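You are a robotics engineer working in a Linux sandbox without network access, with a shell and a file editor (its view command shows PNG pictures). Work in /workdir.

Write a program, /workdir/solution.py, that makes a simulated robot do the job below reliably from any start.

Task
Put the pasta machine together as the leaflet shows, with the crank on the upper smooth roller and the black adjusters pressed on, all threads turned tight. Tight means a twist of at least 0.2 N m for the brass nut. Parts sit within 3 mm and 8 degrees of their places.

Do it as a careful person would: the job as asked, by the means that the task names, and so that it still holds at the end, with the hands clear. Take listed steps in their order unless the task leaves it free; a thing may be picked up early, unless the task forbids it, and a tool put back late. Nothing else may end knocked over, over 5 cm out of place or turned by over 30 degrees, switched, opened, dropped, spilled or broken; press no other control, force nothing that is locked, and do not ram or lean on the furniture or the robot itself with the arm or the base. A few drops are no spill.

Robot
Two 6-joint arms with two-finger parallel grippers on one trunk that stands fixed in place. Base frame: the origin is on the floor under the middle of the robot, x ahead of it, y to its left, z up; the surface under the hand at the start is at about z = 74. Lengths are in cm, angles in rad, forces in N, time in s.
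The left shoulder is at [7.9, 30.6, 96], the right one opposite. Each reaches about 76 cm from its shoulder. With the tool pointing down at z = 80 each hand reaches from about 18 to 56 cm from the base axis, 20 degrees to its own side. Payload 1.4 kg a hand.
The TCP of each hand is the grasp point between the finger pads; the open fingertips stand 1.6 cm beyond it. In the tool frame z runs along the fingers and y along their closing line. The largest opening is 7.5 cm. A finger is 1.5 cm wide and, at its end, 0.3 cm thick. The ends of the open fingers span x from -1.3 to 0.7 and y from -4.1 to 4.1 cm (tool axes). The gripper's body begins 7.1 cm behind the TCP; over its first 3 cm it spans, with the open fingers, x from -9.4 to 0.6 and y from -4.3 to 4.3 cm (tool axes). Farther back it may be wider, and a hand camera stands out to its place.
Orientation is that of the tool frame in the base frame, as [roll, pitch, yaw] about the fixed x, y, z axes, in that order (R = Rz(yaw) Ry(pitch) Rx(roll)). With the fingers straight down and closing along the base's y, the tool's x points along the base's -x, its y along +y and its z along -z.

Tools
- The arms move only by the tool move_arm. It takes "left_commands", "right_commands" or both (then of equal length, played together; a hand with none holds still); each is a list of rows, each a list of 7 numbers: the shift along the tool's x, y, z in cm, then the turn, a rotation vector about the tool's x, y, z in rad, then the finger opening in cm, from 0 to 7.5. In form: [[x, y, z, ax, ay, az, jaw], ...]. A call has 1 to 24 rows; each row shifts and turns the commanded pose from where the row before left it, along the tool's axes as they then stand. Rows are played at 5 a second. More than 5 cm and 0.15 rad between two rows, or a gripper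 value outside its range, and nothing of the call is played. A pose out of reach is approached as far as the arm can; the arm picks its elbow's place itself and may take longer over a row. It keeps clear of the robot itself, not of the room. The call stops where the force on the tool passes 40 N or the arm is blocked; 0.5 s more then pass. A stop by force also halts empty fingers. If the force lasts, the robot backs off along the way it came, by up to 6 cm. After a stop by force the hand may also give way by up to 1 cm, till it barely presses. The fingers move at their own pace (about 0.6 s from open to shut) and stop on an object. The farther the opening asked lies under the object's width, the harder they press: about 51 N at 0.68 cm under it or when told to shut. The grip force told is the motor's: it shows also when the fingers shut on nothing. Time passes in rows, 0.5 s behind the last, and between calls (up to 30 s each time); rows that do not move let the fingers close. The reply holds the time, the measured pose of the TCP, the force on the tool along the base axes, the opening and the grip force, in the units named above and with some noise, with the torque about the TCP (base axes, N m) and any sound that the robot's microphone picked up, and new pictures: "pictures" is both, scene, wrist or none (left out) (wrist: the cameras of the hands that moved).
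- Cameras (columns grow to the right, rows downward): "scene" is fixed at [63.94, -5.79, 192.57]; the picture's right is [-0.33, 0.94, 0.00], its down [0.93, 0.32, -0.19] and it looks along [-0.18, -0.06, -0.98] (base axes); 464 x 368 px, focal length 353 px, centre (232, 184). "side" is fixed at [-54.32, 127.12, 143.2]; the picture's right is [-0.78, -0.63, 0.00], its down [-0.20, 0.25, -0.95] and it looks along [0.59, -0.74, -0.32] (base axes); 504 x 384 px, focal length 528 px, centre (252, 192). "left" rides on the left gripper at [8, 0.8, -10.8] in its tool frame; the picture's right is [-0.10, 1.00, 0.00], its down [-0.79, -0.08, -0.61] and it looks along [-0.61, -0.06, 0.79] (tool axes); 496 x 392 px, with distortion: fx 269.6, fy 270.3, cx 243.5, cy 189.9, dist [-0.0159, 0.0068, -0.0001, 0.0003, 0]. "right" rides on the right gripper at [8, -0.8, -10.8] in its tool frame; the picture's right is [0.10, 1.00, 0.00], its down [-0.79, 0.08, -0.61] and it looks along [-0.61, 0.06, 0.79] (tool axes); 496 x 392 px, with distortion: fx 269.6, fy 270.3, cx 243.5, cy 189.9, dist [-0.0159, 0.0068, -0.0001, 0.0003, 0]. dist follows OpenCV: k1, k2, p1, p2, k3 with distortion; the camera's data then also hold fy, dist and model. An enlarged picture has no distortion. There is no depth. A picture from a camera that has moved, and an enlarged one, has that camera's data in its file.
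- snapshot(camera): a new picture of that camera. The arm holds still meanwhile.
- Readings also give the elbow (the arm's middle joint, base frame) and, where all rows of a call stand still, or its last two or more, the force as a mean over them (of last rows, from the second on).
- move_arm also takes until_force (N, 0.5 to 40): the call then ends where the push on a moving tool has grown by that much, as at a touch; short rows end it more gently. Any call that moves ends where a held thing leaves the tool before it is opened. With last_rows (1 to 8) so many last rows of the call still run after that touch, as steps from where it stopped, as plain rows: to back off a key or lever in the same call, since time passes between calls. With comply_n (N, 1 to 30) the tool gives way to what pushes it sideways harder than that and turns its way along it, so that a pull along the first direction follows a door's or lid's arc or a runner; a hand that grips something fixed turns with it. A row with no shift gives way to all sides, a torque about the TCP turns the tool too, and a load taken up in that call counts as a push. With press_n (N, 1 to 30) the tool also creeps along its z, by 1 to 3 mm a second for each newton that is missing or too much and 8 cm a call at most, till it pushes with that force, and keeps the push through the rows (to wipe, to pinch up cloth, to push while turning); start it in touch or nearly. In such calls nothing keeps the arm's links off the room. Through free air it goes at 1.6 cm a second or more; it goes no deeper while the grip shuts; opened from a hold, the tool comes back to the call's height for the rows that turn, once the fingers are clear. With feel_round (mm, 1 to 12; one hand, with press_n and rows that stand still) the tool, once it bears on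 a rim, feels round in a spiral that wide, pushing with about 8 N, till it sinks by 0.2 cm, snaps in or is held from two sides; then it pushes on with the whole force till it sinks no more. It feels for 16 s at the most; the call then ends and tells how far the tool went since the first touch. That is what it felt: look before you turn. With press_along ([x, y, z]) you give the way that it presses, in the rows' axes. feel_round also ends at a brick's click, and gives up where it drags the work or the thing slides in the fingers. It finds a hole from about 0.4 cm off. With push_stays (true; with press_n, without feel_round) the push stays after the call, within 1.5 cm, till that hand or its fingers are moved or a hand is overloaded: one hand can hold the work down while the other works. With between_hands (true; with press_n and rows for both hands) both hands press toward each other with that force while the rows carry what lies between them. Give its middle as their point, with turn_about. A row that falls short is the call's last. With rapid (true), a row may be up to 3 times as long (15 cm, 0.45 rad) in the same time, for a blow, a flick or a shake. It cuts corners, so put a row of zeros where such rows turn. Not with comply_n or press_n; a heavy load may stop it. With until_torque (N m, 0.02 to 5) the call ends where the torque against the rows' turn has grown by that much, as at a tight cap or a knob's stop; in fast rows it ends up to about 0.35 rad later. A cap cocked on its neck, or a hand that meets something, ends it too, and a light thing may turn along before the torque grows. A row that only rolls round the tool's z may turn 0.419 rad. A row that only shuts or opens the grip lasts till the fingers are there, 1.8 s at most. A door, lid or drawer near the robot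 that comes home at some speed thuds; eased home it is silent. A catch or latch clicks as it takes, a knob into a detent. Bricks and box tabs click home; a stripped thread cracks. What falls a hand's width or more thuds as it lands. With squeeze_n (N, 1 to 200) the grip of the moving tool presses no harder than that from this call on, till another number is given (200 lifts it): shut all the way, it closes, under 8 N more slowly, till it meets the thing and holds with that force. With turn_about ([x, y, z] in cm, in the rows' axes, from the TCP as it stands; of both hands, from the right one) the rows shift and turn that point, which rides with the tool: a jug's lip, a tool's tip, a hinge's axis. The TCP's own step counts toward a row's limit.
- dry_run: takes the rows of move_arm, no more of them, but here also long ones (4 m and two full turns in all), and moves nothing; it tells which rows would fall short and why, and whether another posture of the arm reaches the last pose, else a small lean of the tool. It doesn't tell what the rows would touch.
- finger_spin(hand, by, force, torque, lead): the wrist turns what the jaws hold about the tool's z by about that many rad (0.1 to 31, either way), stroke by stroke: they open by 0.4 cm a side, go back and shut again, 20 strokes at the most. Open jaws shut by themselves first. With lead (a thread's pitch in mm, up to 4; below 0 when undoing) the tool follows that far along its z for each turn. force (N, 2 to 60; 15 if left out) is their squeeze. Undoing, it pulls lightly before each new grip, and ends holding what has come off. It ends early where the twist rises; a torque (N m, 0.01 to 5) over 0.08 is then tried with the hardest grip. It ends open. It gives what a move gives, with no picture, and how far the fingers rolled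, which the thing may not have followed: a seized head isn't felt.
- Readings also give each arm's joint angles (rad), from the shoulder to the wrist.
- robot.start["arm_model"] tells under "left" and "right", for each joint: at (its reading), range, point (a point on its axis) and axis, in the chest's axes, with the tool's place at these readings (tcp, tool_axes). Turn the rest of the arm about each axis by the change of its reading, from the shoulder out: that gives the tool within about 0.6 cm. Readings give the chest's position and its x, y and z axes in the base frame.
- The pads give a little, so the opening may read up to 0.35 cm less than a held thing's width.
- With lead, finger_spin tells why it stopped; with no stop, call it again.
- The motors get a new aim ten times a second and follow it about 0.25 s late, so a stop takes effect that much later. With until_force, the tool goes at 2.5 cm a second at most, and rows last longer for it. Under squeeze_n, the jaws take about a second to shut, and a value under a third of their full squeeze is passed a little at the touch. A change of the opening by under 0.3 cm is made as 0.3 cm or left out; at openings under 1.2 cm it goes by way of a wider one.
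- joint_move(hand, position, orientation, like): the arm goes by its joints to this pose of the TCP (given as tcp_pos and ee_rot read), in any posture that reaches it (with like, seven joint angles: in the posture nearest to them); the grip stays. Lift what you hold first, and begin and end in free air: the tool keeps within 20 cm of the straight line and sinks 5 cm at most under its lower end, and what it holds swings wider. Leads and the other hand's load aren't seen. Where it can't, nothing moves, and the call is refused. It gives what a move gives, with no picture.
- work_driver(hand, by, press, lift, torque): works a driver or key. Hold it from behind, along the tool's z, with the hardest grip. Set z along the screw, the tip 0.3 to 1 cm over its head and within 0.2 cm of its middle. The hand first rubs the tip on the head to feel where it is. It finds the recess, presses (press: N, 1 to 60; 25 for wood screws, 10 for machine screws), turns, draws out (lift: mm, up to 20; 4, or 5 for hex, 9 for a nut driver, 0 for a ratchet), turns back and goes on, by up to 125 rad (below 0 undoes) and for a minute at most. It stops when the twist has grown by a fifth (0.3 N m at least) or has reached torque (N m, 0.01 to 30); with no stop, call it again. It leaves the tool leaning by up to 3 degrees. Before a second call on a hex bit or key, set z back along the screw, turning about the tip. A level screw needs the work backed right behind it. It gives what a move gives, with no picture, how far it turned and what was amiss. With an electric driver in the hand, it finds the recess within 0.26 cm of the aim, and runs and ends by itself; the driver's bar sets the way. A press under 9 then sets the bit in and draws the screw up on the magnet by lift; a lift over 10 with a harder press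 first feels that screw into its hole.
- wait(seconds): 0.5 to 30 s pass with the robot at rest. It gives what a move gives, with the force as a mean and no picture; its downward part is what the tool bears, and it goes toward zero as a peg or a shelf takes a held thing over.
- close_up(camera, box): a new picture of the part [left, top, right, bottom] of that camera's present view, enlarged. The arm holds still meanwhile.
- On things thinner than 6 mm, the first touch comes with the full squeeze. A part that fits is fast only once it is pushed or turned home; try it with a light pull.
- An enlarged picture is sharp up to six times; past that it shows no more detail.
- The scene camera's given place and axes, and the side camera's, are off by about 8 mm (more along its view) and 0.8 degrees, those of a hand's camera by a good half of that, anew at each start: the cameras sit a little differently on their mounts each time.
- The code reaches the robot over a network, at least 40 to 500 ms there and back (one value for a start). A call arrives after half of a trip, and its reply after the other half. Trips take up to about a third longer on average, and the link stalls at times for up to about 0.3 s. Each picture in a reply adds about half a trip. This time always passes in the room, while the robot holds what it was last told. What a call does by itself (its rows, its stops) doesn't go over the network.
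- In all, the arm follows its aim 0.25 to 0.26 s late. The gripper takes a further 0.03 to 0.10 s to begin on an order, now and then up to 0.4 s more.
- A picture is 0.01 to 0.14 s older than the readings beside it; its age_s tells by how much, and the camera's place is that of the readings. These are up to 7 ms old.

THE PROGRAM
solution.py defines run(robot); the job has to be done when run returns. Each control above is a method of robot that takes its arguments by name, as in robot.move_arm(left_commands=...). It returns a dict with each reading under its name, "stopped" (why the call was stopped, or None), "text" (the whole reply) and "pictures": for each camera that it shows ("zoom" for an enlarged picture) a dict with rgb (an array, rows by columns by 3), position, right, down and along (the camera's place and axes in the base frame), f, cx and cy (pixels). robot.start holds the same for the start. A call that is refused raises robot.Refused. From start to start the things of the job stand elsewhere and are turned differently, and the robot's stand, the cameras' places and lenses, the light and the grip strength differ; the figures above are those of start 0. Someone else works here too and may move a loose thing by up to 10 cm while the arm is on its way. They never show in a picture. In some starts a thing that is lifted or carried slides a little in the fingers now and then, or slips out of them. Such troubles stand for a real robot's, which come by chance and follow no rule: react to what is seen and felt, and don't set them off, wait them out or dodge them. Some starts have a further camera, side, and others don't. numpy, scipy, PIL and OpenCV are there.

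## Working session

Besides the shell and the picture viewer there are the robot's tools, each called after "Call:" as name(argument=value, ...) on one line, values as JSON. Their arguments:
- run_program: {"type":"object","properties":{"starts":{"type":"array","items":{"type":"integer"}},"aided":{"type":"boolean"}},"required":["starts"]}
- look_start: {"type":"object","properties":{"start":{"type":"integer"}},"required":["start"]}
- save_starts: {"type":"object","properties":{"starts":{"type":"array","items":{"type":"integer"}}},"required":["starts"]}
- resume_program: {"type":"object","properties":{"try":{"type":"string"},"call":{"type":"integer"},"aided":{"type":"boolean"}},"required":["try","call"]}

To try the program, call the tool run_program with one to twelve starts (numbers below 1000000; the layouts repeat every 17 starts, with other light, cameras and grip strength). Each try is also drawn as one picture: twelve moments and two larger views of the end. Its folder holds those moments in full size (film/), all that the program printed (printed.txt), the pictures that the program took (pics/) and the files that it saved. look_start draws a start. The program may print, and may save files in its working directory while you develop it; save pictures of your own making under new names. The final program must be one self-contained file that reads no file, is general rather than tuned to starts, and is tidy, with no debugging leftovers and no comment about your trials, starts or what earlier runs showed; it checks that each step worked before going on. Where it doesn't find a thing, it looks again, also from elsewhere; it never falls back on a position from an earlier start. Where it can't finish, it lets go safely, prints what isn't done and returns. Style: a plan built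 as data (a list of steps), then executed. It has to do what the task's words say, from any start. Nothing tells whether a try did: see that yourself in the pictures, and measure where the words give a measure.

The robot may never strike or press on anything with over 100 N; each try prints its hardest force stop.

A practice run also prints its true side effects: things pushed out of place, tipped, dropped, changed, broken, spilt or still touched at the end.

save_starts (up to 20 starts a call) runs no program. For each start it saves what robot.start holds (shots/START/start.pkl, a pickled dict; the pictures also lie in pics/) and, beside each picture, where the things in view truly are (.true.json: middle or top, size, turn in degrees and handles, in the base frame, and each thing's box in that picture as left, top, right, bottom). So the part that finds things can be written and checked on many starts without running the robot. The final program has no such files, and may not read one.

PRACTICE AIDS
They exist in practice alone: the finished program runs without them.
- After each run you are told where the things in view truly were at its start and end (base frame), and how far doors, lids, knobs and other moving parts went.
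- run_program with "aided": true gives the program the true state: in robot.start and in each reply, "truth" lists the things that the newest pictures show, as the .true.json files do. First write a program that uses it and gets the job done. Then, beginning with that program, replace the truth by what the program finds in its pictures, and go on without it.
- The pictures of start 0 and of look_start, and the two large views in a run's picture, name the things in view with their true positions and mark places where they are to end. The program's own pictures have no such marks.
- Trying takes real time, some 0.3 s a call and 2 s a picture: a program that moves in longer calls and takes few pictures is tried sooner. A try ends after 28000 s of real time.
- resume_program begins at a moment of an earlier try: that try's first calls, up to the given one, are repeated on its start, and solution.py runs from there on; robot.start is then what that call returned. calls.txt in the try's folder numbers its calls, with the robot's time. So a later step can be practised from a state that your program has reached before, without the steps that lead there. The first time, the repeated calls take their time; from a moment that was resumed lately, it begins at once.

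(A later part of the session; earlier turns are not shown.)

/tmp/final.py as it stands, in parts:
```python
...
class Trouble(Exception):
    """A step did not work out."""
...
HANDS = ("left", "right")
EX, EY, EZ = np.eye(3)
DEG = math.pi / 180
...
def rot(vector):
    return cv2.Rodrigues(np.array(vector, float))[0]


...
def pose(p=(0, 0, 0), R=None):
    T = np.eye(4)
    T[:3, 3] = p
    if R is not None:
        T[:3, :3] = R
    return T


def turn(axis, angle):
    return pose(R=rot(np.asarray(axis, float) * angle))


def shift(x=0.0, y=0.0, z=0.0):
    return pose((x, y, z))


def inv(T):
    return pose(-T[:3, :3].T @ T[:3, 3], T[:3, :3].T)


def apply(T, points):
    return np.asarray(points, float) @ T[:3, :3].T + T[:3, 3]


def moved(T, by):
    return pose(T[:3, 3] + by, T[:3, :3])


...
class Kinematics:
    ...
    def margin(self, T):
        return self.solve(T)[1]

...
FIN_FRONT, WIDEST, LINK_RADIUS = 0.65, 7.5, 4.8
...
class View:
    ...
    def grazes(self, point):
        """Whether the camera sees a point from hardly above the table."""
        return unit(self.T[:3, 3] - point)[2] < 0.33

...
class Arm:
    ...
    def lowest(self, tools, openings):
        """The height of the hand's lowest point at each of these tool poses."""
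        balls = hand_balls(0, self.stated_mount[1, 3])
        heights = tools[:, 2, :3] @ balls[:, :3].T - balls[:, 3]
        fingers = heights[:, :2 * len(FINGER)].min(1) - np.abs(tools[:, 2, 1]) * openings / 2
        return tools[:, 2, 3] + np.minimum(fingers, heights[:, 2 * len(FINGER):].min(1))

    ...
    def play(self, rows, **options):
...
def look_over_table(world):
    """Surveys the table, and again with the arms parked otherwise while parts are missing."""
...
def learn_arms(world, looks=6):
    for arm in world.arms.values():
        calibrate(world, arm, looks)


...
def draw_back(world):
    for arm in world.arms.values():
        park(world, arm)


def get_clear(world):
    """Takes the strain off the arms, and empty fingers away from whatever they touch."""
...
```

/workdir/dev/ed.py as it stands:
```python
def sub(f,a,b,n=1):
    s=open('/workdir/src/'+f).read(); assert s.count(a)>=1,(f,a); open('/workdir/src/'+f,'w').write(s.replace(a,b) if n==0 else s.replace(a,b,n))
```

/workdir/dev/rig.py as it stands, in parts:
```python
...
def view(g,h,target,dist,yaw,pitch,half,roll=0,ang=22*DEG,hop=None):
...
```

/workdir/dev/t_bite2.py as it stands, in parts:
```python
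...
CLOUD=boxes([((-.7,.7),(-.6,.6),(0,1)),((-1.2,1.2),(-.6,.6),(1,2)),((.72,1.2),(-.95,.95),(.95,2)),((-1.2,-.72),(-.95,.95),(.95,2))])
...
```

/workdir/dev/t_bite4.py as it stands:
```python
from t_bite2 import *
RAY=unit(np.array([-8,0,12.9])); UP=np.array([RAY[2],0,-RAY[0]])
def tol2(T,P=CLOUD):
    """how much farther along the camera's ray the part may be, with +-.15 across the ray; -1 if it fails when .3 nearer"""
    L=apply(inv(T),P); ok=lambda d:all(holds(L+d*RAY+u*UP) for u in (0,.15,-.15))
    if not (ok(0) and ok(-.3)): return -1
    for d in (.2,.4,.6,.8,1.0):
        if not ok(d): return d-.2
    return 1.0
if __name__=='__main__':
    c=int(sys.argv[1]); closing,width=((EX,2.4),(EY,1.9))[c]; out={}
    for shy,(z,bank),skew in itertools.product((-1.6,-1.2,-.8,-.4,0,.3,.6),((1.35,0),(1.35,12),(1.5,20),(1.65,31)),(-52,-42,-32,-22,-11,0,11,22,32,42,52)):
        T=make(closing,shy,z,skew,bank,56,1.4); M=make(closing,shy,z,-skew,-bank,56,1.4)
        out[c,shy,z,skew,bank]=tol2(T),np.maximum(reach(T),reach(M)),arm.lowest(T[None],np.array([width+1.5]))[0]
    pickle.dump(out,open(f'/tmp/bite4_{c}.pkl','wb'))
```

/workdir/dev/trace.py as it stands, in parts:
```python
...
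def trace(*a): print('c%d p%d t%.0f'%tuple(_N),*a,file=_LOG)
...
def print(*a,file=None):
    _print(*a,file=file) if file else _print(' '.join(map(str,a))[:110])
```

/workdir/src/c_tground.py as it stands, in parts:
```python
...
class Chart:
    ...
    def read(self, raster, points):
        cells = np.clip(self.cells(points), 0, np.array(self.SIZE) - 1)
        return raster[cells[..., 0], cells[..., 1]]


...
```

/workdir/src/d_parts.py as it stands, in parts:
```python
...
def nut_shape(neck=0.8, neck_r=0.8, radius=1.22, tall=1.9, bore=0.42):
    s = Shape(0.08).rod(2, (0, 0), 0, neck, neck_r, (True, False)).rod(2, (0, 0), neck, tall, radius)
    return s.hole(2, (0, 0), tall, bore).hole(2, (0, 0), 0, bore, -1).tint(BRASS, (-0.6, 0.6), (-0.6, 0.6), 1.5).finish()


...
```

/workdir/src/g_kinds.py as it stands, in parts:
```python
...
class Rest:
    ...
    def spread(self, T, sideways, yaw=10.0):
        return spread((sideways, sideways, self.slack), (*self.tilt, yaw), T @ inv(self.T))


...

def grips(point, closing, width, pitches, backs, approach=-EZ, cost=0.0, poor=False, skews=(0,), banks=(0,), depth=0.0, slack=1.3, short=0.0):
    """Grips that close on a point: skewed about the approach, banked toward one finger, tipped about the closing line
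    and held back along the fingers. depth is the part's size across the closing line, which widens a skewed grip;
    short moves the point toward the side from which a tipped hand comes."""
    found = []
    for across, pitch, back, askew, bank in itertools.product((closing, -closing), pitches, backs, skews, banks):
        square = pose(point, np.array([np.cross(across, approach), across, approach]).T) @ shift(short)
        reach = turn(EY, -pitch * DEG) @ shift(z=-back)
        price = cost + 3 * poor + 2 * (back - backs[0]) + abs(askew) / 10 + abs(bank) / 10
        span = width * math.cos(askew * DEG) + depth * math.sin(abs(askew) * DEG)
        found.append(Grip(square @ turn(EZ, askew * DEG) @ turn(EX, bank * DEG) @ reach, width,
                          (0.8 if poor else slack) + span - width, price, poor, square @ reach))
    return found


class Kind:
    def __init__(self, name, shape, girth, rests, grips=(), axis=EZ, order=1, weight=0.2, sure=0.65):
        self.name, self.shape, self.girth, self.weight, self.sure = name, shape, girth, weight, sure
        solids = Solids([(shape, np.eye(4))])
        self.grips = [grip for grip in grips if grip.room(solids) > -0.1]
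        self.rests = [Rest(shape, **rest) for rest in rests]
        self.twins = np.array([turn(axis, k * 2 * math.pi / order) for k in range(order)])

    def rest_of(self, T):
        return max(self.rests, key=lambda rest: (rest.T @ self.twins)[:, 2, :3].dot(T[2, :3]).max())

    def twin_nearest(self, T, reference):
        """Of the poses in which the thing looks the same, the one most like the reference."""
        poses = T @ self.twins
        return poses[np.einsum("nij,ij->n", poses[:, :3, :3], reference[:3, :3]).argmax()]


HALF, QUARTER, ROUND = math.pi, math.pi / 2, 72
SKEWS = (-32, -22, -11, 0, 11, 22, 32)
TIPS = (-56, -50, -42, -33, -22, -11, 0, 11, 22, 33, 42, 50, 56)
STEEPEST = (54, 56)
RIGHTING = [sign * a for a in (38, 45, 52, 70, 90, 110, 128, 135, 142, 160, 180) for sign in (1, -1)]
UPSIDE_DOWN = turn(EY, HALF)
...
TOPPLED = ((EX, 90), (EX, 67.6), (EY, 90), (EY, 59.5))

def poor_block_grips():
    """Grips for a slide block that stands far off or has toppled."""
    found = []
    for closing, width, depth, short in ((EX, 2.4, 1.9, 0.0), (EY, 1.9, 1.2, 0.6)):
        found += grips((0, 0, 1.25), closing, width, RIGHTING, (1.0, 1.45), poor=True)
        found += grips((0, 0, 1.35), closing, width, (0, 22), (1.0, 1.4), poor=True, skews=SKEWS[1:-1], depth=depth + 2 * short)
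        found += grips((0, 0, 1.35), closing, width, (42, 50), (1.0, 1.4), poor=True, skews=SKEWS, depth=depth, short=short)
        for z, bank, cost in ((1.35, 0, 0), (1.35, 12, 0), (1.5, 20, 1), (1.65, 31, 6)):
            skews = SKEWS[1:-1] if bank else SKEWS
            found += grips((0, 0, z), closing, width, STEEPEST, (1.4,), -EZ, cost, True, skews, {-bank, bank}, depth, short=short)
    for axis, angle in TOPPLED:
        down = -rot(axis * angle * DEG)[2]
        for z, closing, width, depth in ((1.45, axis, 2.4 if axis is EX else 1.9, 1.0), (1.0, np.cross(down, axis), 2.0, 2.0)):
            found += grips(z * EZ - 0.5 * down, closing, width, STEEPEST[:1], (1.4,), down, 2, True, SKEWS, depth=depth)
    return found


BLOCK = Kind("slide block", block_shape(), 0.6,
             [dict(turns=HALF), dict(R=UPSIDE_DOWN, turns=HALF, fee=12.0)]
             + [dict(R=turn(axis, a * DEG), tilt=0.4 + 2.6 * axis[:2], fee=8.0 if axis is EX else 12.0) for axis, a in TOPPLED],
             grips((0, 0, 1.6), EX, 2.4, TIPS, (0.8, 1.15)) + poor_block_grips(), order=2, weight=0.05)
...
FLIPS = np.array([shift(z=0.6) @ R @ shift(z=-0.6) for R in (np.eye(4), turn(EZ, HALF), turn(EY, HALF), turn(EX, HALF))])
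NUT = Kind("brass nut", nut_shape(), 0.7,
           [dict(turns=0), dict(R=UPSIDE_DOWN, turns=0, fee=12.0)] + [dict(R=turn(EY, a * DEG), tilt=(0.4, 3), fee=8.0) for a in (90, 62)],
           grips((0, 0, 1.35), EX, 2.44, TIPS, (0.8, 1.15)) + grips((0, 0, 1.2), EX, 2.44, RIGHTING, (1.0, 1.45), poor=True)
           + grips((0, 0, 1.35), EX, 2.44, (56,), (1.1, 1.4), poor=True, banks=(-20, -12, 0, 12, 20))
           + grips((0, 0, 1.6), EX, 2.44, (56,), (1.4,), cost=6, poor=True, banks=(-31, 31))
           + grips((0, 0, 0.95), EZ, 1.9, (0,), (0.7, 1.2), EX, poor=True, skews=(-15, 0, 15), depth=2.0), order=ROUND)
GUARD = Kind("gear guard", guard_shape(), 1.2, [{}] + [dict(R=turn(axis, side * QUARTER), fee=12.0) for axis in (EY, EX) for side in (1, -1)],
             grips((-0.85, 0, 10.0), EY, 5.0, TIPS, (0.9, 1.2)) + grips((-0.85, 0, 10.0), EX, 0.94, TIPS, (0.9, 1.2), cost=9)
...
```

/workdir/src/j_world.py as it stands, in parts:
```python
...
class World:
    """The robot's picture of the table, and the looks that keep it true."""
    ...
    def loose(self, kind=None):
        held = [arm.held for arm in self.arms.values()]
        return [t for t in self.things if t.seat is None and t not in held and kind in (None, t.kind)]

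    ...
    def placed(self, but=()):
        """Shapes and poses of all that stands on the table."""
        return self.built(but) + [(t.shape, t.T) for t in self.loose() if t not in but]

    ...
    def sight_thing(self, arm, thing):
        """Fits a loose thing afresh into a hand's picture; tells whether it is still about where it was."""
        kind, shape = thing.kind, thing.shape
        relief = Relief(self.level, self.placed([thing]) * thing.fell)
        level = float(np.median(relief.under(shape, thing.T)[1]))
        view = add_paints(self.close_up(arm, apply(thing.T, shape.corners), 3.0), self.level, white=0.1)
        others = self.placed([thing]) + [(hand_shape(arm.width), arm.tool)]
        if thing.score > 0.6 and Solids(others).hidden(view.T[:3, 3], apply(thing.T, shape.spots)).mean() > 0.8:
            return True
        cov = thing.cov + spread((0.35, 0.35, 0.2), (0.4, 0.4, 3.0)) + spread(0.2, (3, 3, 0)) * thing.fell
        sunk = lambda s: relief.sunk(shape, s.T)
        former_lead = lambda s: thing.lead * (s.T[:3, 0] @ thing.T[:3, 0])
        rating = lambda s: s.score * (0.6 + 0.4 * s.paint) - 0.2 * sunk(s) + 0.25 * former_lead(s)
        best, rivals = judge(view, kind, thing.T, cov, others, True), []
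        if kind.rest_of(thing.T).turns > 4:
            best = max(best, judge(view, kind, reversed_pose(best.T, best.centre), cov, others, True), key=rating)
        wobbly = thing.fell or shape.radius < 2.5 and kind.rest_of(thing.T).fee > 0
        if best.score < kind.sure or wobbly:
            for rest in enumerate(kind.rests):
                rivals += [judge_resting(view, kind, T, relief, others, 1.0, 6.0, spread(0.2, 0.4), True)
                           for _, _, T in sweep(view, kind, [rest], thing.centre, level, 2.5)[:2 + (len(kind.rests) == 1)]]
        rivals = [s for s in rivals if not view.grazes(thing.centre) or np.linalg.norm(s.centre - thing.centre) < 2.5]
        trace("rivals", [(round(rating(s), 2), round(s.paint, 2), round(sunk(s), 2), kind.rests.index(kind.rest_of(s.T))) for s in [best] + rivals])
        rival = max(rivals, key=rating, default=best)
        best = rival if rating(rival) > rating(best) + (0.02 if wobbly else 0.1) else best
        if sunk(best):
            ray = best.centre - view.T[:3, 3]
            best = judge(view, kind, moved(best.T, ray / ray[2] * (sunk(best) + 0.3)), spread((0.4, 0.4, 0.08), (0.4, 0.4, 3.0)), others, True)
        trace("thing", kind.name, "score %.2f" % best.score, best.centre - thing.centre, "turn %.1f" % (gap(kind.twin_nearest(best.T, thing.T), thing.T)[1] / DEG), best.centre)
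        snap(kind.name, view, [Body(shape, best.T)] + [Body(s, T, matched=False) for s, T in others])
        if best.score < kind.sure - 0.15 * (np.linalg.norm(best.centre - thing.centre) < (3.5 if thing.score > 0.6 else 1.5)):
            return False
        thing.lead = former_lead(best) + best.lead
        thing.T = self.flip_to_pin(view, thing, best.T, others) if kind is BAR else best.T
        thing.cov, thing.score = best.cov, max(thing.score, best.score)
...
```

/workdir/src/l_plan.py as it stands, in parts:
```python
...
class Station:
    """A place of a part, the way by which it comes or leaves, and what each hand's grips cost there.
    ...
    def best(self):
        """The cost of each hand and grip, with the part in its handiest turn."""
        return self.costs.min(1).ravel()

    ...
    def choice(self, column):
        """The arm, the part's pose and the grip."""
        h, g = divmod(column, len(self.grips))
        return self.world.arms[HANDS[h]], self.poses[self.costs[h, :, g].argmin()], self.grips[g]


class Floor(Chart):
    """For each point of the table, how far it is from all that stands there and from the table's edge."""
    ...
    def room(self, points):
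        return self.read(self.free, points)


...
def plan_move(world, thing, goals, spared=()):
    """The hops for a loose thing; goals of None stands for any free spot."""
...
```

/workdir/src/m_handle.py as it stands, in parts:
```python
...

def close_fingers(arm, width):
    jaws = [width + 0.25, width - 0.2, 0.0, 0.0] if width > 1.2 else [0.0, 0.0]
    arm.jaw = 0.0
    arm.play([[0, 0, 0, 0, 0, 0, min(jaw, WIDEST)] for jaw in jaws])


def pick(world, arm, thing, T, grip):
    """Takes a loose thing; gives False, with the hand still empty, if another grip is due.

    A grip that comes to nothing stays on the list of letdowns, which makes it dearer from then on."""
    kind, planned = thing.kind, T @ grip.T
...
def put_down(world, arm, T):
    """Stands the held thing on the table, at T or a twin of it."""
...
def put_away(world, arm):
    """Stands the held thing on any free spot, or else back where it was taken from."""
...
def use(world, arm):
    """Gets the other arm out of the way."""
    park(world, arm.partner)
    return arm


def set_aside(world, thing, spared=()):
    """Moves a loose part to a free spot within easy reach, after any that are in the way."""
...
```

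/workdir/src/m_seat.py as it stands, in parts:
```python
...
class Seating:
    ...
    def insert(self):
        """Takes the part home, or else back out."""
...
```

```bash
cd /workdir/dev; sed -n '/^def block_shape/,/^def crank_shape/p' ../src/d_parts.py; python3 - <<'E'
from ed import sub
sub('g_kinds.py','''depth=0.0, slack=1.3, short=0.0):''','''depth=0.0, slack=None, short=0.0):''')
sub('g_kinds.py','''    short moves the point toward the side from which a tipped hand comes."""
    found = []
''','''    short moves the point toward the side from which a tipped hand comes."""
    found, slack = [], slack or (0.8 if poor else 1.3)
''')
sub('g_kinds.py','''.T) @ shift(short)
        reach = turn(EY, -pitch * DEG) @ shift(z=-back)
''','''.T)
        reach = shift(short) @ turn(EY, -pitch * DEG) @ shift(z=-back)
''')
sub('g_kinds.py','''@ reach, width,
                          (0.8 if poor else slack) + span - width, price, poor, square @ reach))''','''@ reach, width, slack + span - width, price, poor, square @ reach))''')
E
cat > t_bite5.py <<'E'
from t_bite4 import *
def rod(r,z0,z1):
    A=np.arange(0,360,5)*DEG; P=[(r*math.cos(a),r*math.sin(a),z) for a in A for z in np.linspace(z0,z1,1+math.ceil((z1-z0)/.1))]
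    return np.array(P+[(s*math.cos(a),s*math.sin(a),z) for a in A[::2] for s in np.arange(.3,r,.12) for z in (z0,z1)])
NUTC=np.vstack([rod(1.22,.8,1.9),rod(.7,0,.8)])
def mk(point,closing,width,shy,skew,bank,down=-EZ,pitch=56): return grips(point,closing,width,(pitch,),(1.4,),down,0,True,(skew,),(bank,),short=shy)
SH=(-1.2,-.8,-.5,-.25,0,.3,.6)
def row(label,point,closing,width,skew,bank,P,rest=np.eye(4),down=-EZ,pitch=56,both=False):
    out=[]
    for s in SH:
        G=mk(point,closing,width,s,skew,bank,down,pitch); t=min(tol2(g.T,P) for g in G[:1+both]); W=rest@G[0].T
        out.append('%5s'%('%.0f/%.0f'%(t*10,max(reach(W).max(),reach(rest@mk(point,closing,width,s,-skew,-bank,down,pitch)[0].T).max())*10%100) if t>=0 else '-'))
    print(label,'sk %3d bk %2d low %.2f'%(skew,bank,arm.lowest(W[None],np.array([width+1.6]))[0]),' '.join(out),flush=True)
if __name__=='__main__':
    print(SH)
    if sys.argv[1]=='0':
        for closing,width,SK in ((EX,2.4,(-44,-33,-22,0,22,33)),(EY,1.9,(-44,-33,-11,0,11,33))):
            for z,bank in ((1.35,0),(1.35,12),(1.5,20),(1.7,31)):
                for sk in SK:
                    if bank or sk<=0: row('w%.1f'%width,(0,0,z),closing,width,sk,bank,CLOUD)
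    else:
        for z,bank in ((1.35,0),(1.35,12),(1.35,20),(1.5,20),(1.6,31),(1.7,31)): row('nut z%.2f'%z,(0,0,z),EX,2.44,0,bank,NUTC)
        for k,a in ((2,90),(3,62)):
            down=-rot(EY*a*DEG)[2]; R=NUT.rests[k].down; R=moved(R,-apply(R,NUT.shape.centre)*(1,1,0))
            print(a,apply(R,[(0,0,1.35),(0,0,.95)]))
            for sk in (0,15,30,45): row('lying%d across'%a,np.array((0,0,1.35))-.15*down,EY,2.44,sk,0,NUTC,R,down,54,True)
            for sk in (0,15,30,45): row('lying%d along '%a,np.array((0,0,1.1))-.15*down,np.cross(down,EY),1.9,sk,0,NUTC,R,down,54,True)
E
python3 t_bite5.py 0 > /tmp/o0 & python3 t_bite5.py 1 > /tmp/o1; wait; cat /tmp/o0 /tmp/o1
```

```text
def block_shape(long=1.2, inner=0.72, waist=0.6, wide=0.95, tall=2.0, under=1.0, foot=0.7, bevel=0.15):
    """Origin under the middle; x across the frame that it straddles."""
    half = [(long, -wide), (long, wide), (inner, wide), (inner, waist)]
    half += [(-x, y) for x, y in half[:1:-1]]
    outline = half + [(-x, -y) for x, y in half]
    s = Shape(0.08, rise=0.7).prism(2, outline, under, tall, (False, True), False).block((-long, long), (-waist, waist), (under, tall))
    s.stake((-foot, foot), (-waist, waist), (0, under), bevel)
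    for x in ((-long, -inner), (inner, long)):
        s.stake(x, (-wide, wide), (under - bevel, tall), bevel)
    return s.tint(WHITE, (-0.8, 0, 0.8), (-0.3, 0.3), tall - s.rise).finish()


def with_pin(s):
    """Adds the top bar's pin for the adjuster."""
    return s.rod(2, (0, 3.5), 1.18, 2.17, 0.33, (False, True))


def bar_shape(wide=0.785, long=6.58, low=0.02, thick=1.18, bore=0.43, eye=5.7, eye_r=0.35):
    """Origin under the middle hole; the adjuster's pin stands toward +y."""
    s = with_pin(Shape(0.12).box((-wide, wide), (-long, long), (low, thick)))
    for y, radius in ((-eye, eye_r), (0, bore), (eye, eye_r)):
        s.hole(2, (0, y), thick, radius).hole(2, (0, y), 0, radius, -1)
    return s.tint(STEEL, (-0.3, 0.3), (-4.6, -3, -1.3, 1.3, 2.5, 4.6), 0.9).finish()


def nut_shape(neck=0.8, neck_r=0.8, radius=1.22, tall=1.9, bore=0.42):
    s = Shape(0.08).rod(2, (0, 0), 0, neck, neck_r, (True, False)).rod(2, (0, 0), neck, tall, radius)
    return s.hole(2, (0, 0), tall, bore).hole(2, (0, 0), 0, bore, -1).tint(BRASS, (-0.6, 0.6), (-0.6, 0.6), 1.5).finish()


def guard_shape(deep=1.6, wide=5.8, tall=9.0, wall=0.3, grip_a=-1.32, grip_b=-0.38, grip_y=2.5, top=10.8):
    """Origin under the middle; open toward +x."""
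    s = Shape(0.2).prism(2, [(-deep, -wide), (deep, -wide), (deep, wide), (-deep, wide)], 0, tall, (False, True))
    s.line((-deep, -wide, 0), (-deep, wide, 0), -EX, -EX)
    s.block((-deep, wall - deep), (-wide, wide), (0, tall)).block((-deep, deep), (-wide, wide), (tall - wall, tall))
    for side in (-1, 1):
        s.block((-deep, deep), (side * (wide - wall), side * wide), (0, tall))
        s.line((-deep, side * wide, 0), (deep, side * wide, 0), side * EY, side * EY)
    return s.box((grip_a, grip_b), (-grip_y, grip_y), (tall, top)).tint(RED, -1.4, (-5, 0, 5), (2, 5)).tint(RED, (-1, 1), (-5, 0, 5), 8.8).finish()


def adjuster_shape(stem=2.0, stem_r=0.75, radius=1.15, tall=3.4):
    """Origin at the mouth of the socket; z toward the knob."""
    s = Shape(0.08).rod(2, (0, 0), 0, stem, stem_r, (True, False)).rod(2, (0, 0), stem, tall, radius)
    return s.tint(BLACK, 0, 0, (0.4, 1.2)).tint(BLACK, (-0.5, 0.5), (-0.5, 0.5), 2.8).finish()


def crank_shape(hub=3.2, hub_r=0.95, bore=0.65, seam=2.1, arm=2.7, arm_w=0.6, throw=5.5, over=6.25, grip_r=1.0, end=8.0):
(-1.2, -0.8, -0.5, -0.25, 0, 0.3, 0.6)
w2.4 sk -44 bk  0 low 0.13  10/4  10/8 10/11  8/14  4/16  2/19     -
w2.4 sk -33 bk  0 low 0.13  10/4  10/8 10/11  8/14  6/16  2/19  0/22
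w2.4 sk -22 bk  0 low 0.13  10/4  10/8 10/11 10/14  8/16  6/19  2/22
w2.4 sk   0 bk  0 low 0.13  10/5  10/8 10/11 10/14 10/17 10/20  8/23
w2.4 sk -44 bk 12 low 0.29     - 10/13  8/16  6/17  4/20  0/23     -
w2.4 sk -33 bk 12 low 0.29  10/8 10/13  8/16  6/17  4/20  0/23     -
w2.4 sk -22 bk 12 low 0.29  10/8 10/13 10/14  8/17  6/20  4/23  2/26
w2.4 sk   0 bk 12 low 0.29  10/8 10/13 10/16 10/17 10/20 10/23  6/26
w2.4 sk  22 bk 12 low 0.29  10/8 10/13 10/16 10/17  6/20  4/23  0/26
w2.4 sk  33 bk 12 low 0.29     - 10/13  8/16  6/17  4/20  0/23     -
w2.4 sk -44 bk 20 low 0.19     -     -     -  4/23  0/26     -     -
w2.4 sk -33 bk 20 low 0.19     -     -  8/22  4/23  2/26  0/29     -
w2.4 sk -22 bk 20 low 0.19     - 10/19 10/22  8/23  6/26  2/29  0/31
w2.4 sk   0 bk 20 low 0.19 10/14 10/19 10/22 10/23 10/26  8/29  4/32
w2.4 sk  22 bk 20 low 0.19     - 10/19 10/22  6/23  4/26  2/29     -
w2.4 sk  33 bk 20 low 0.19     -     -  6/22  4/23  2/26     -     -
w2.4 sk -44 bk 31 low 0.06     -     -  4/32     -  0/37     -     -
w2.4 sk -33 bk 31 low 0.06     -     -     -  4/35  2/37     -     -
w2.4 sk -22 bk 31 low 0.06     -     -     -  6/35  4/37  0/40  0/43
w2.4 sk   0 bk 31 low 0.06     - 10/29 10/32  8/35  6/37  4/40  2/41
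w2.4 sk  22 bk 31 low 0.06     - 10/29  6/32  4/34  0/37     -     -
w2.4 sk  33 bk 31 low 0.06     -     -  4/32  2/35  0/37     -     -
w1.9 sk -44 bk  0 low 0.13  10/4  10/8 10/11  8/14  6/16  2/19  0/22
w1.9 sk -33 bk  0 low 0.13  10/4  10/8 10/11 10/14  8/16  6/19  2/22
w1.9 sk -11 bk  0 low 0.13  10/4   6/8  2/11  0/14     -     -  8/22
w1.9 sk   0 bk  0 low 0.13  10/5  10/8 10/11 10/14 10/17 10/20 10/23
w1.9 sk -44 bk 12 low 0.29  10/8 10/13  8/16  6/17  4/20  0/23     -
w1.9 sk -33 bk 12 low 0.29  10/8 10/13 10/16  8/17  6/20  2/23  0/26
w1.9 sk -11 bk 12 low 0.29   8/8  6/13  2/16  0/17     -     -  8/26
w1.9 sk   0 bk 12 low 0.29  10/8 10/13 10/16 10/17 10/20 10/23 10/26
w1.9 sk  11 bk 12 low 0.29  10/8     -  4/16  2/17     -     -  6/26
w1.9 sk  33 bk 12 low 0.29   8/8  4/13 10/16     -  6/20  4/23  0/26
w1.9 sk -44 bk 20 low 0.28     -     -  8/22  6/23  2/26  0/29     -
w1.9 sk -33 bk 20 low 0.28     - 10/19 10/22  8/23  6/26  2/29  0/31
w1.9 sk -11 bk 20 low 0.28  6/14  2/19     -     -     -  8/29  4/31
w1.9 sk   0 bk 20 low 0.28  6/14 10/19 10/22     - 10/26 10/29  6/32
w1.9 sk  11 bk 20 low 0.28  2/14     -     -     -     -     -  4/32
w1.9 sk  33 bk 20 low 0.28  6/14  4/19  0/22     -     -     -     -
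w1.9 sk -44 bk 31 low 0.18     -     -     -  6/34  2/37  0/40     -
w1.9 sk -33 bk 31 low 0.18     -     -     -     -  6/37  2/40     -
w1.9 sk -11 bk 31 low 0.18     -  0/29     -     -     -     -  4/43
w1.9 sk   0 bk 31 low 0.18  4/26  0/29     -     -     -     -  4/41
w1.9 sk  11 bk 31 low 0.18  2/26     -     -     -     -     -  2/41
w1.9 sk  33 bk 31 low 0.18  4/26  0/29     -     -     -     -     -
(-1.2, -0.8, -0.5, -0.25, 0, 0.3, 0.6)
nut z1.35 sk   0 bk  0 low 0.13  10/5  10/8 10/11 10/14  8/17  6/20  2/23
nut z1.35 sk   0 bk 12 low 0.29  10/8 10/13 10/16  8/17  6/20  4/23  0/26
nut z1.35 sk   0 bk 20 low 0.04     - 10/19 10/20  6/23  4/26  2/29     -
nut z1.50 sk   0 bk 20 low 0.19     - 10/19  8/22  6/23  4/26  0/29     -
nut z1.60 sk   0 bk 31 low -0.05     -     -  8/32  6/35  4/37  0/40     -
nut z1.70 sk   0 bk 31 low 0.05     -     -     -  4/35  2/37  0/40     -
90 [[0.4  0.   1.22]
 [0.   0.   1.22]]
lying90 across sk   0 bk  0 low 0.70 10/95 10/98  10/1  10/4   6/7  4/10  2/13
lying90 across sk  15 bk  0 low 0.70 10/95 10/98  10/1   6/4   4/7  2/10     -
lying90 across sk  30 bk  0 low 0.70     -  8/99   6/2   4/5   2/7     -     -
lying90 across sk  45 bk  0 low 0.70  2/96     -   8/2   6/5   4/8  2/11     -
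lying90 along  sk   0 bk  0 low 0.70 10/98  10/2  10/5  10/8 10/10 10/13  8/16
lying90 along  sk  15 bk  0 low 0.70 10/99  10/2  10/5  10/8 10/11  8/14  6/17
lying90 along  sk  30 bk  0 low 0.70 10/99   8/4  10/7  10/8  8/11  6/14  2/17
lying90 along  sk  45 bk  0 low 0.70 10/99   8/4  10/7   2/8  4/11  2/14     -
62 [[0.353 0.    1.34 ]
 [0.    0.    1.152]]
lying62 across sk   0 bk  0 low 0.82 10/95 10/99  10/2   8/4   6/7  4/10  0/13
lying62 across sk  15 bk  0 low 0.82     - 10/99   8/2   6/4   4/7  0/10     -
lying62 across sk  30 bk  0 low 0.82     -     -   4/2   2/5   0/7     -     -
lying62 across sk  45 bk  0 low 0.82     - 10/99   2/2     -   2/8  0/11     -
lying62 along  sk   0 bk  0 low 0.70 10/98  10/2  10/5  10/8 10/10  8/13  4/16
lying62 along  sk  15 bk  0 low 0.70 10/99  10/2  10/5  10/8 10/11  6/14  4/17
lying62 along  sk  30 bk  0 low 0.70 10/99  10/4  10/7   2/8  6/11  2/14  0/17
lying62 along  sk  45 bk  0 low 0.70     -  10/4  10/7   6/8  4/11  2/14     -
```

```bash
cd /workdir/dev; grep -n "def sunk" -A6 ../src/c_tground.py; grep -n "close_fingers" ../src/*.py; python3 - <<'E'
from ed import sub
import re
s=open('/workdir/src/g_kinds.py').read()
a=s.index('def poor_block_grips():'); b=s.index('BLOCK = Kind(')
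s=s[:a]+'''def poor_block_grips():
    """Grips for a slide block that stands far off or has toppled."""
    found = []
    for closing, width, depth, skews in ((EX, 2.4, 1.9, SKEWS), (EY, 1.9, 2.4, (-33, 0, 33))):
        found += grips((0, 0, 1.25), closing, width, RIGHTING, (1.0, 1.45), poor=True)
        found += grips((0, 0, 1.35), closing, width, (0, 22, 42, 50), (1.0, 1.4), poor=True, skews=skews, depth=depth, short=-0.25)
    for z, bank, cost, across, along in ((1.5, 0, 0, SKEWS, (0, 33, 44)), (1.4, 12, 0, SKEWS, (-44, -33, 0, 33)),
                                         (1.5, 20, 0, SKEWS[1:-1], (-44, -33, 0)), (1.75, 31, 3, SKEWS[2:-2], ())):
        found += far_grips(z * EZ, EX, 2.4, 1.9, across, bank, cost) + far_grips(z * EZ, EY, 1.9, 2.4, along, bank, cost)
    for axis, angle in TOPPLED:
        down = -rot(axis * angle * DEG)[2]
        for z, closing, width, depth in ((1.45, axis, 2.4 if axis is EX else 1.9, 1.0), (1.0, np.cross(down, axis), 2.0, 2.0)):
            found += far_grips(z * EZ - 0.55 * down, closing, width, depth, (0, 16, 32), 0, 2, down, 2)
    return found


'''+s[b:]
open('/workdir/src/g_kinds.py','w').write(s)
sub('g_kinds.py','''STEEPEST = (54, 56)
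''','')
sub('g_kinds.py','''class Kind:
''','''def far_grips(point, closing, width, depth, skews, bank=0, cost=0.0, down=-EZ, bites=3):
    """Poor grips with the hand as flat as it can go, each with its mirror image; the shallower the bite, the dearer."""
    return [grip for short, price in ((-0.5, 0), (0.0, 3), (0.3, 7))[:bites]
            for askew, tilt in sorted({(side * askew, side * bank) for askew in skews for side in (1, -1)})
            for grip in grips(point, closing, width, (56,), (1.4,), down, cost + price, True, (askew,), (tilt,), depth, 1.2, short)]


class Kind:
''')
sub('g_kinds.py','''NUT = Kind("brass nut", nut_shape(), 0.7,
           [dict(turns=0), dict(R=UPSIDE_DOWN, turns=0, fee=12.0)] + [dict(R=turn(EY, a * DEG), tilt=(0.4, 3), fee=8.0) for a in (90, 62)],
           grips((0, 0, 1.35), EX, 2.44, TIPS, (0.8, 1.15)) + grips((0, 0, 1.2), EX, 2.44, RIGHTING, (1.0, 1.45), poor=True)
           + grips((0, 0, 1.35), EX, 2.44, (56,), (1.1, 1.4), poor=True, banks=(-20, -12, 0, 12, 20))
           + grips((0, 0, 1.6), EX, 2.44, (56,), (1.4,), cost=6, poor=True, banks=(-31, 31))
           + grips((0, 0, 0.95), EZ, 1.9, (0,), (0.7, 1.2), EX, poor=True, skews=(-15, 0, 15), depth=2.0), order=ROUND)
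''','''NUT_TILTS = (90, 62)


def poor_nut_grips():
    """Grips for a nut that stands far off or has toppled."""
    found = grips((0, 0, 1.2), EX, 2.44, RIGHTING, (1.0, 1.45), poor=True)
    found += grips((0, 0, 0.95), EZ, 1.9, (0,), (0.7, 1.2), EX, poor=True, skews=(-15, 0, 15), depth=2.0)
    for z, bank, cost in ((1.5, 0, 0), (1.4, 12, 0), (1.5, 20, 0.5), (1.7, 31, 9)):
        found += far_grips(z * EZ, EX, 2.44, 0, (0,), bank, cost)
    for angle in NUT_TILTS:
        down = -rot(EY * angle * DEG)[2]
        found += far_grips(1.35 * EZ - 0.2 * down, EY, 2.44, 1.1, (0, 15, 30), 0, 3, down, 1)
        found += far_grips(1.1 * EZ - 0.3 * down, np.cross(down, EY), 1.9, 2.0, (0, 22, 45), 0, 2, down, 2)
    return found


NUT = Kind("brass nut", nut_shape(), 0.7,
           [dict(turns=0), dict(R=UPSIDE_DOWN, turns=0, fee=12.0)] + [dict(R=turn(EY, a * DEG), tilt=(0.4, 3), fee=8.0) for a in NUT_TILTS],
           grips((0, 0, 1.35), EX, 2.44, TIPS, (0.8, 1.15)) + poor_nut_grips(), order=ROUND)
''')
sub('m_handle.py','''def close_fingers(arm, width):
    jaws = [width + 0.25, width - 0.2, 0.0, 0.0] if width > 1.2 else [0.0, 0.0]
    arm.jaw = 0.0
    arm.play([[0, 0, 0, 0, 0, 0, min(jaw, WIDEST)] for jaw in jaws])
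''','''def close_fingers(arm, width):
    """Shuts the fingers on a thing of about this width; step by step, so that a bad bite does not flick it away."""
    if width > 1.2:
        jaws = [jaw for jaw in width + np.array([0.95, 0.6, 0.25, -0.1, -0.45]) if jaw < arm.jaw - 0.3]
        arm.jaw = float(jaws[-1])
        arm.play([[0, 0, 0, 0, 0, 0, float(jaw)] for jaw in jaws])
        while arm.jaw > 0.7 and arm.width < arm.jaw + 0.15:
            arm.grip(arm.jaw - 0.35)
    arm.grip(0.0)
''')
sub('j_world.py','''        cov = thing.cov + spread((0.35, 0.35, 0.2), (0.4, 0.4, 3.0)) + spread(0.2, (3, 3, 0)) * thing.fell
        sunk = lambda s: relief.sunk(shape, s.T)
''','''        grazing = view.grazes(thing.centre)
        cov = thing.cov + spread((0.35, 0.35, 0.2 + 0.2 * grazing), (0.4, 0.4, 3.0)) + spread(0.2, (3, 3, 0)) * thing.fell
        sunk = lambda s: relief.sunk(shape, moved(s.T, 0.5 * grazing * EZ))
''')
sub('j_world.py','''if not view.grazes(thing.centre) or np''','''if not grazing or np''')
sub('j_world.py','''        if sunk(best):
''','''        if sunk(best) and not grazing:
''')
E
cat > /tmp/b7.py <<'E'
import sys; sys.path.insert(0,'/workdir/dev')
from t_bite5 import *
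rs2=np.arange(60,76,.2)
def rate(kind,rest,P,step=1):
    down=moved(rest.down,-apply(rest.down,kind.shape.centre)*(1,1,0)); Y=np.arange(0,360,20); best={m:np.zeros(len(Y)) for m in (-1,.4,.8)}; n=0
    for g in kind.grips:
        t=None
        for tw in kind.twins[::step]:
            W=down@tw@g.T
            if W[2,2]>-.2 or W[2,2]<-.7 or arm.lowest(W[None],np.array([g.width+g.slack]))[0]<.08: continue
            if t is None: t=tol2(g.T,P); n+=1
            Ts=np.array([turn(EZ,y*DEG)@W for y in Y]); f=np.flatnonzero(Ts[:,0,2]>.2)
            All=np.repeat(Ts[f][:,None],len(rs2),1); All[:,:,:3,3]+=np.stack([root[0]+rs2,root[1]+0*rs2,74+0*rs2],1)
            r=np.zeros(len(Y)); r[f]=((arm.kin.margin(All.reshape(-1,4,4))>.02).reshape(len(f),-1)*rs2).max(1)
            for m in best:
                if t>=m-.001: best[m]=np.maximum(best[m],r)
    print(kind.name,kind.rests.index(rest),n,'any %.1f/%.1f'%(best[-1].min(),best[-1].mean()),'t4 %.1f'%best[.4].min(),'t8',' '.join('%.0f'%(10*x%1000) for x in best[.8]),flush=True)
print(len(BLOCK.grips),len(NUT.grips))
if sys.argv[1]=='0':
    for r in BLOCK.rests: rate(BLOCK,r,CLOUD)
else:
    for r in NUT.rests: rate(NUT,r,NUTC,2)
E
python3 /tmp/b7.py 0 > /tmp/o0 & python3 /tmp/b7.py 1; wait; cat /tmp/o0
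```

```text
34:    def sunk(self, shape, T):
35-        points, heights = self.under(shape, T)
36-        return max(0.0, np.percentile(heights - points[:, 2], 98) - 0.3)
37-
38-    def bears(self, shape, T):
39-        return self.under(shape, T)[1].max() > self.level + 0.1
40-
../src/m_handle.py:50:def close_fingers(arm, width):
../src/m_handle.py:88:    close_fingers(arm, grip.width)
../src/m_seat.py:280:        close_fingers(arm, self.width)
../src/n_job.py:70:        close_fingers(arm, 0.8)
884 254
brass nut 0 32 any 73.8/73.8 t4 72.6 t8 720 720 720 720 720 720 720 720 720 720 720 720 720 720 720 720 720 720
brass nut 1 2 any 70.4/70.4 t4 70.4 t8 0 0 0 0 0 0 0 0 0 0 0 0 0 0 0 0 0 0
brass nut 2 64 any 70.8/71.7 t4 70.8 t8 708 718 710 714 714 726 734 718 718 716 724 714 716 714 714 714 710 714
brass nut 3 44 any 70.8/71.7 t4 70.8 t8 708 718 716 710 714 714 716 712 722 718 722 712 716 714 726 732 716 710
884 254
slide block 0 276 any 72.2/73.4 t4 72.0 t8 720 728 730 732 734 734 732 730 720 720 728 730 732 734 734 732 730 720
slide block 1 4 any 66.2/68.7 t4 66.2 t8 704 694 662 680 702 702 680 662 694 704 694 662 680 702 702 680 662 694
slide block 2 60 any 71.0/71.6 t4 71.0 t8 716 716 710 712 708 708 712 710 716 716 728 720 710 718 718 710 714 716
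slide block 3 52 any 71.2/71.7 t4 70.0 t8 716 728 720 702 710 710 702 684 708 716 712 714 694 712 712 694 714 712
slide block 4 54 any 71.2/71.8 t4 71.2 t8 712 712 706 712 716 722 732 720 714 720 714 712 716 716 716 712 706 712
slide block 5 46 any 71.2/71.8 t4 71.0 t8 712 712 706 690 708 716 710 684 704 716 704 684 710 716 726 736 724 712
```

```bash
cd /workdir; sed -n 272,286p src/m_seat.py; cat > dev/far.py <<'E'
def main(robot):
    world=World(robot); look_over_table(world); learn_arms(world)
    rng=np.random.default_rng(int(robot.start['left_tcp_pos'][0]*1000)); global pick
    _pick=pick; stats=[]
    def pick(world,arm,thing,T,grip):
        trace('GRIP',thing.kind.name,'r %.1f'%np.linalg.norm((thing.centre-arm.kin.root)[:2]),'rest',thing.kind.rests.index(thing.kind.rest_of(T)),'w',grip.width,'cost %.1f'%grip.cost,apply(inv(grip.T),thing.shape.centre),'bank %.0f'%(math.asin((T@grip.T)[2,1])/DEG))
        return _pick(world,arm,thing,T,grip)
    for n in range(9):
        kind=(BLOCK,NUT,BLOCK)[n%3]
        try:
            near=sorted(world.loose(kind),key=lambda t:min(np.linalg.norm((t.centre-a.kin.root)[:2]) for a in world.arms.values())); thing=near[0]
            floor=Floor(world,world.placed([thing])+world.fixtures[1:]); goals=[]
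            for _ in range(4000):
                arm=world.arms[HANDS[rng.integers(2)]]; a=rng.uniform(-.6,.6); p=arm.kin.root+rng.uniform(69.5,71.8)*np.array([math.cos(a),math.sin(a),0]); p[2]=world.level
                if floor.room(p[None])[0]>4.5 and np.linalg.norm((p-arm.partner.kin.root)[:2])>72: goals.append(Station(world,thing,pose(p,rot(EZ*rng.uniform(0,6.28)))))
                if len(goals)>5: break
            chain=next(filter(None,(plan_move(world,thing,[g]) for g in goals)),None)
            if not chain: trace('FAR no chain'); continue
            for start,column,spot in chain:
                arm,T,grip=start.choice(column)
                if not pick(world,use(world,arm),thing,thing.kind.twin_nearest(thing.T,T),grip): raise Trouble('no pick')
                put_down(world,arm,spot.choice(column)[1])
            world.things.remove(thing); look_over_table(world)
            thing=min(world.loose(kind),key=lambda t:np.linalg.norm(t.centre-thing.centre)); trace('FAR begin',kind.name,thing.centre,round(thing.score,2))
            for k in range(3):
                try: thing.shifts=0; set_aside(world,thing); trace('FAR ok',k); stats.append(k); break
                except Trouble as e:
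                    trace('FAR TROUBLE',e); get_clear(world); look_over_table(world); thing=min(world.loose(kind),key=lambda t:np.linalg.norm(t.centre-thing.centre))
            else: stats.append('X')
        except Exception as e:
            trace('TROUBLE',e,'' if isinstance(e,Trouble) else traceback.format_exc()); get_clear(world)
            for arm in world.arms.values():
                if arm.held: put_away(world,arm)
            look_over_table(world)
    print(stats); draw_back(world)
E
python3 dev/build.py dev/trace.py dev/far.py
```

```text
    def take_again(self, height):
        """Grips the part anew where it has caught on its way in."""
        world, arm, thing = self.world, self.arm, self.thing
        arm.hold, thing.seat = self.hold, moved(thing.seat, height * self.seat.out)
        travel(world, arm, self.tool(height) @ shift(z=-STAND_OFF), self.width + RELEASE + 0.1, rest=2)
        confirm_machine(world, arm)
        arm.reach(self.tool(height), 0.2, tries=2)
        close_fingers(arm, self.width)
        arm.held, thing.seat = world.filled.pop(self.seat), None
        check_hold(world, arm)
        look_at_held(world, arm, freedom=0.5, view=self.picture())


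def measure(world, arm, thing, out=EZ, heights=(0.0,)):
```

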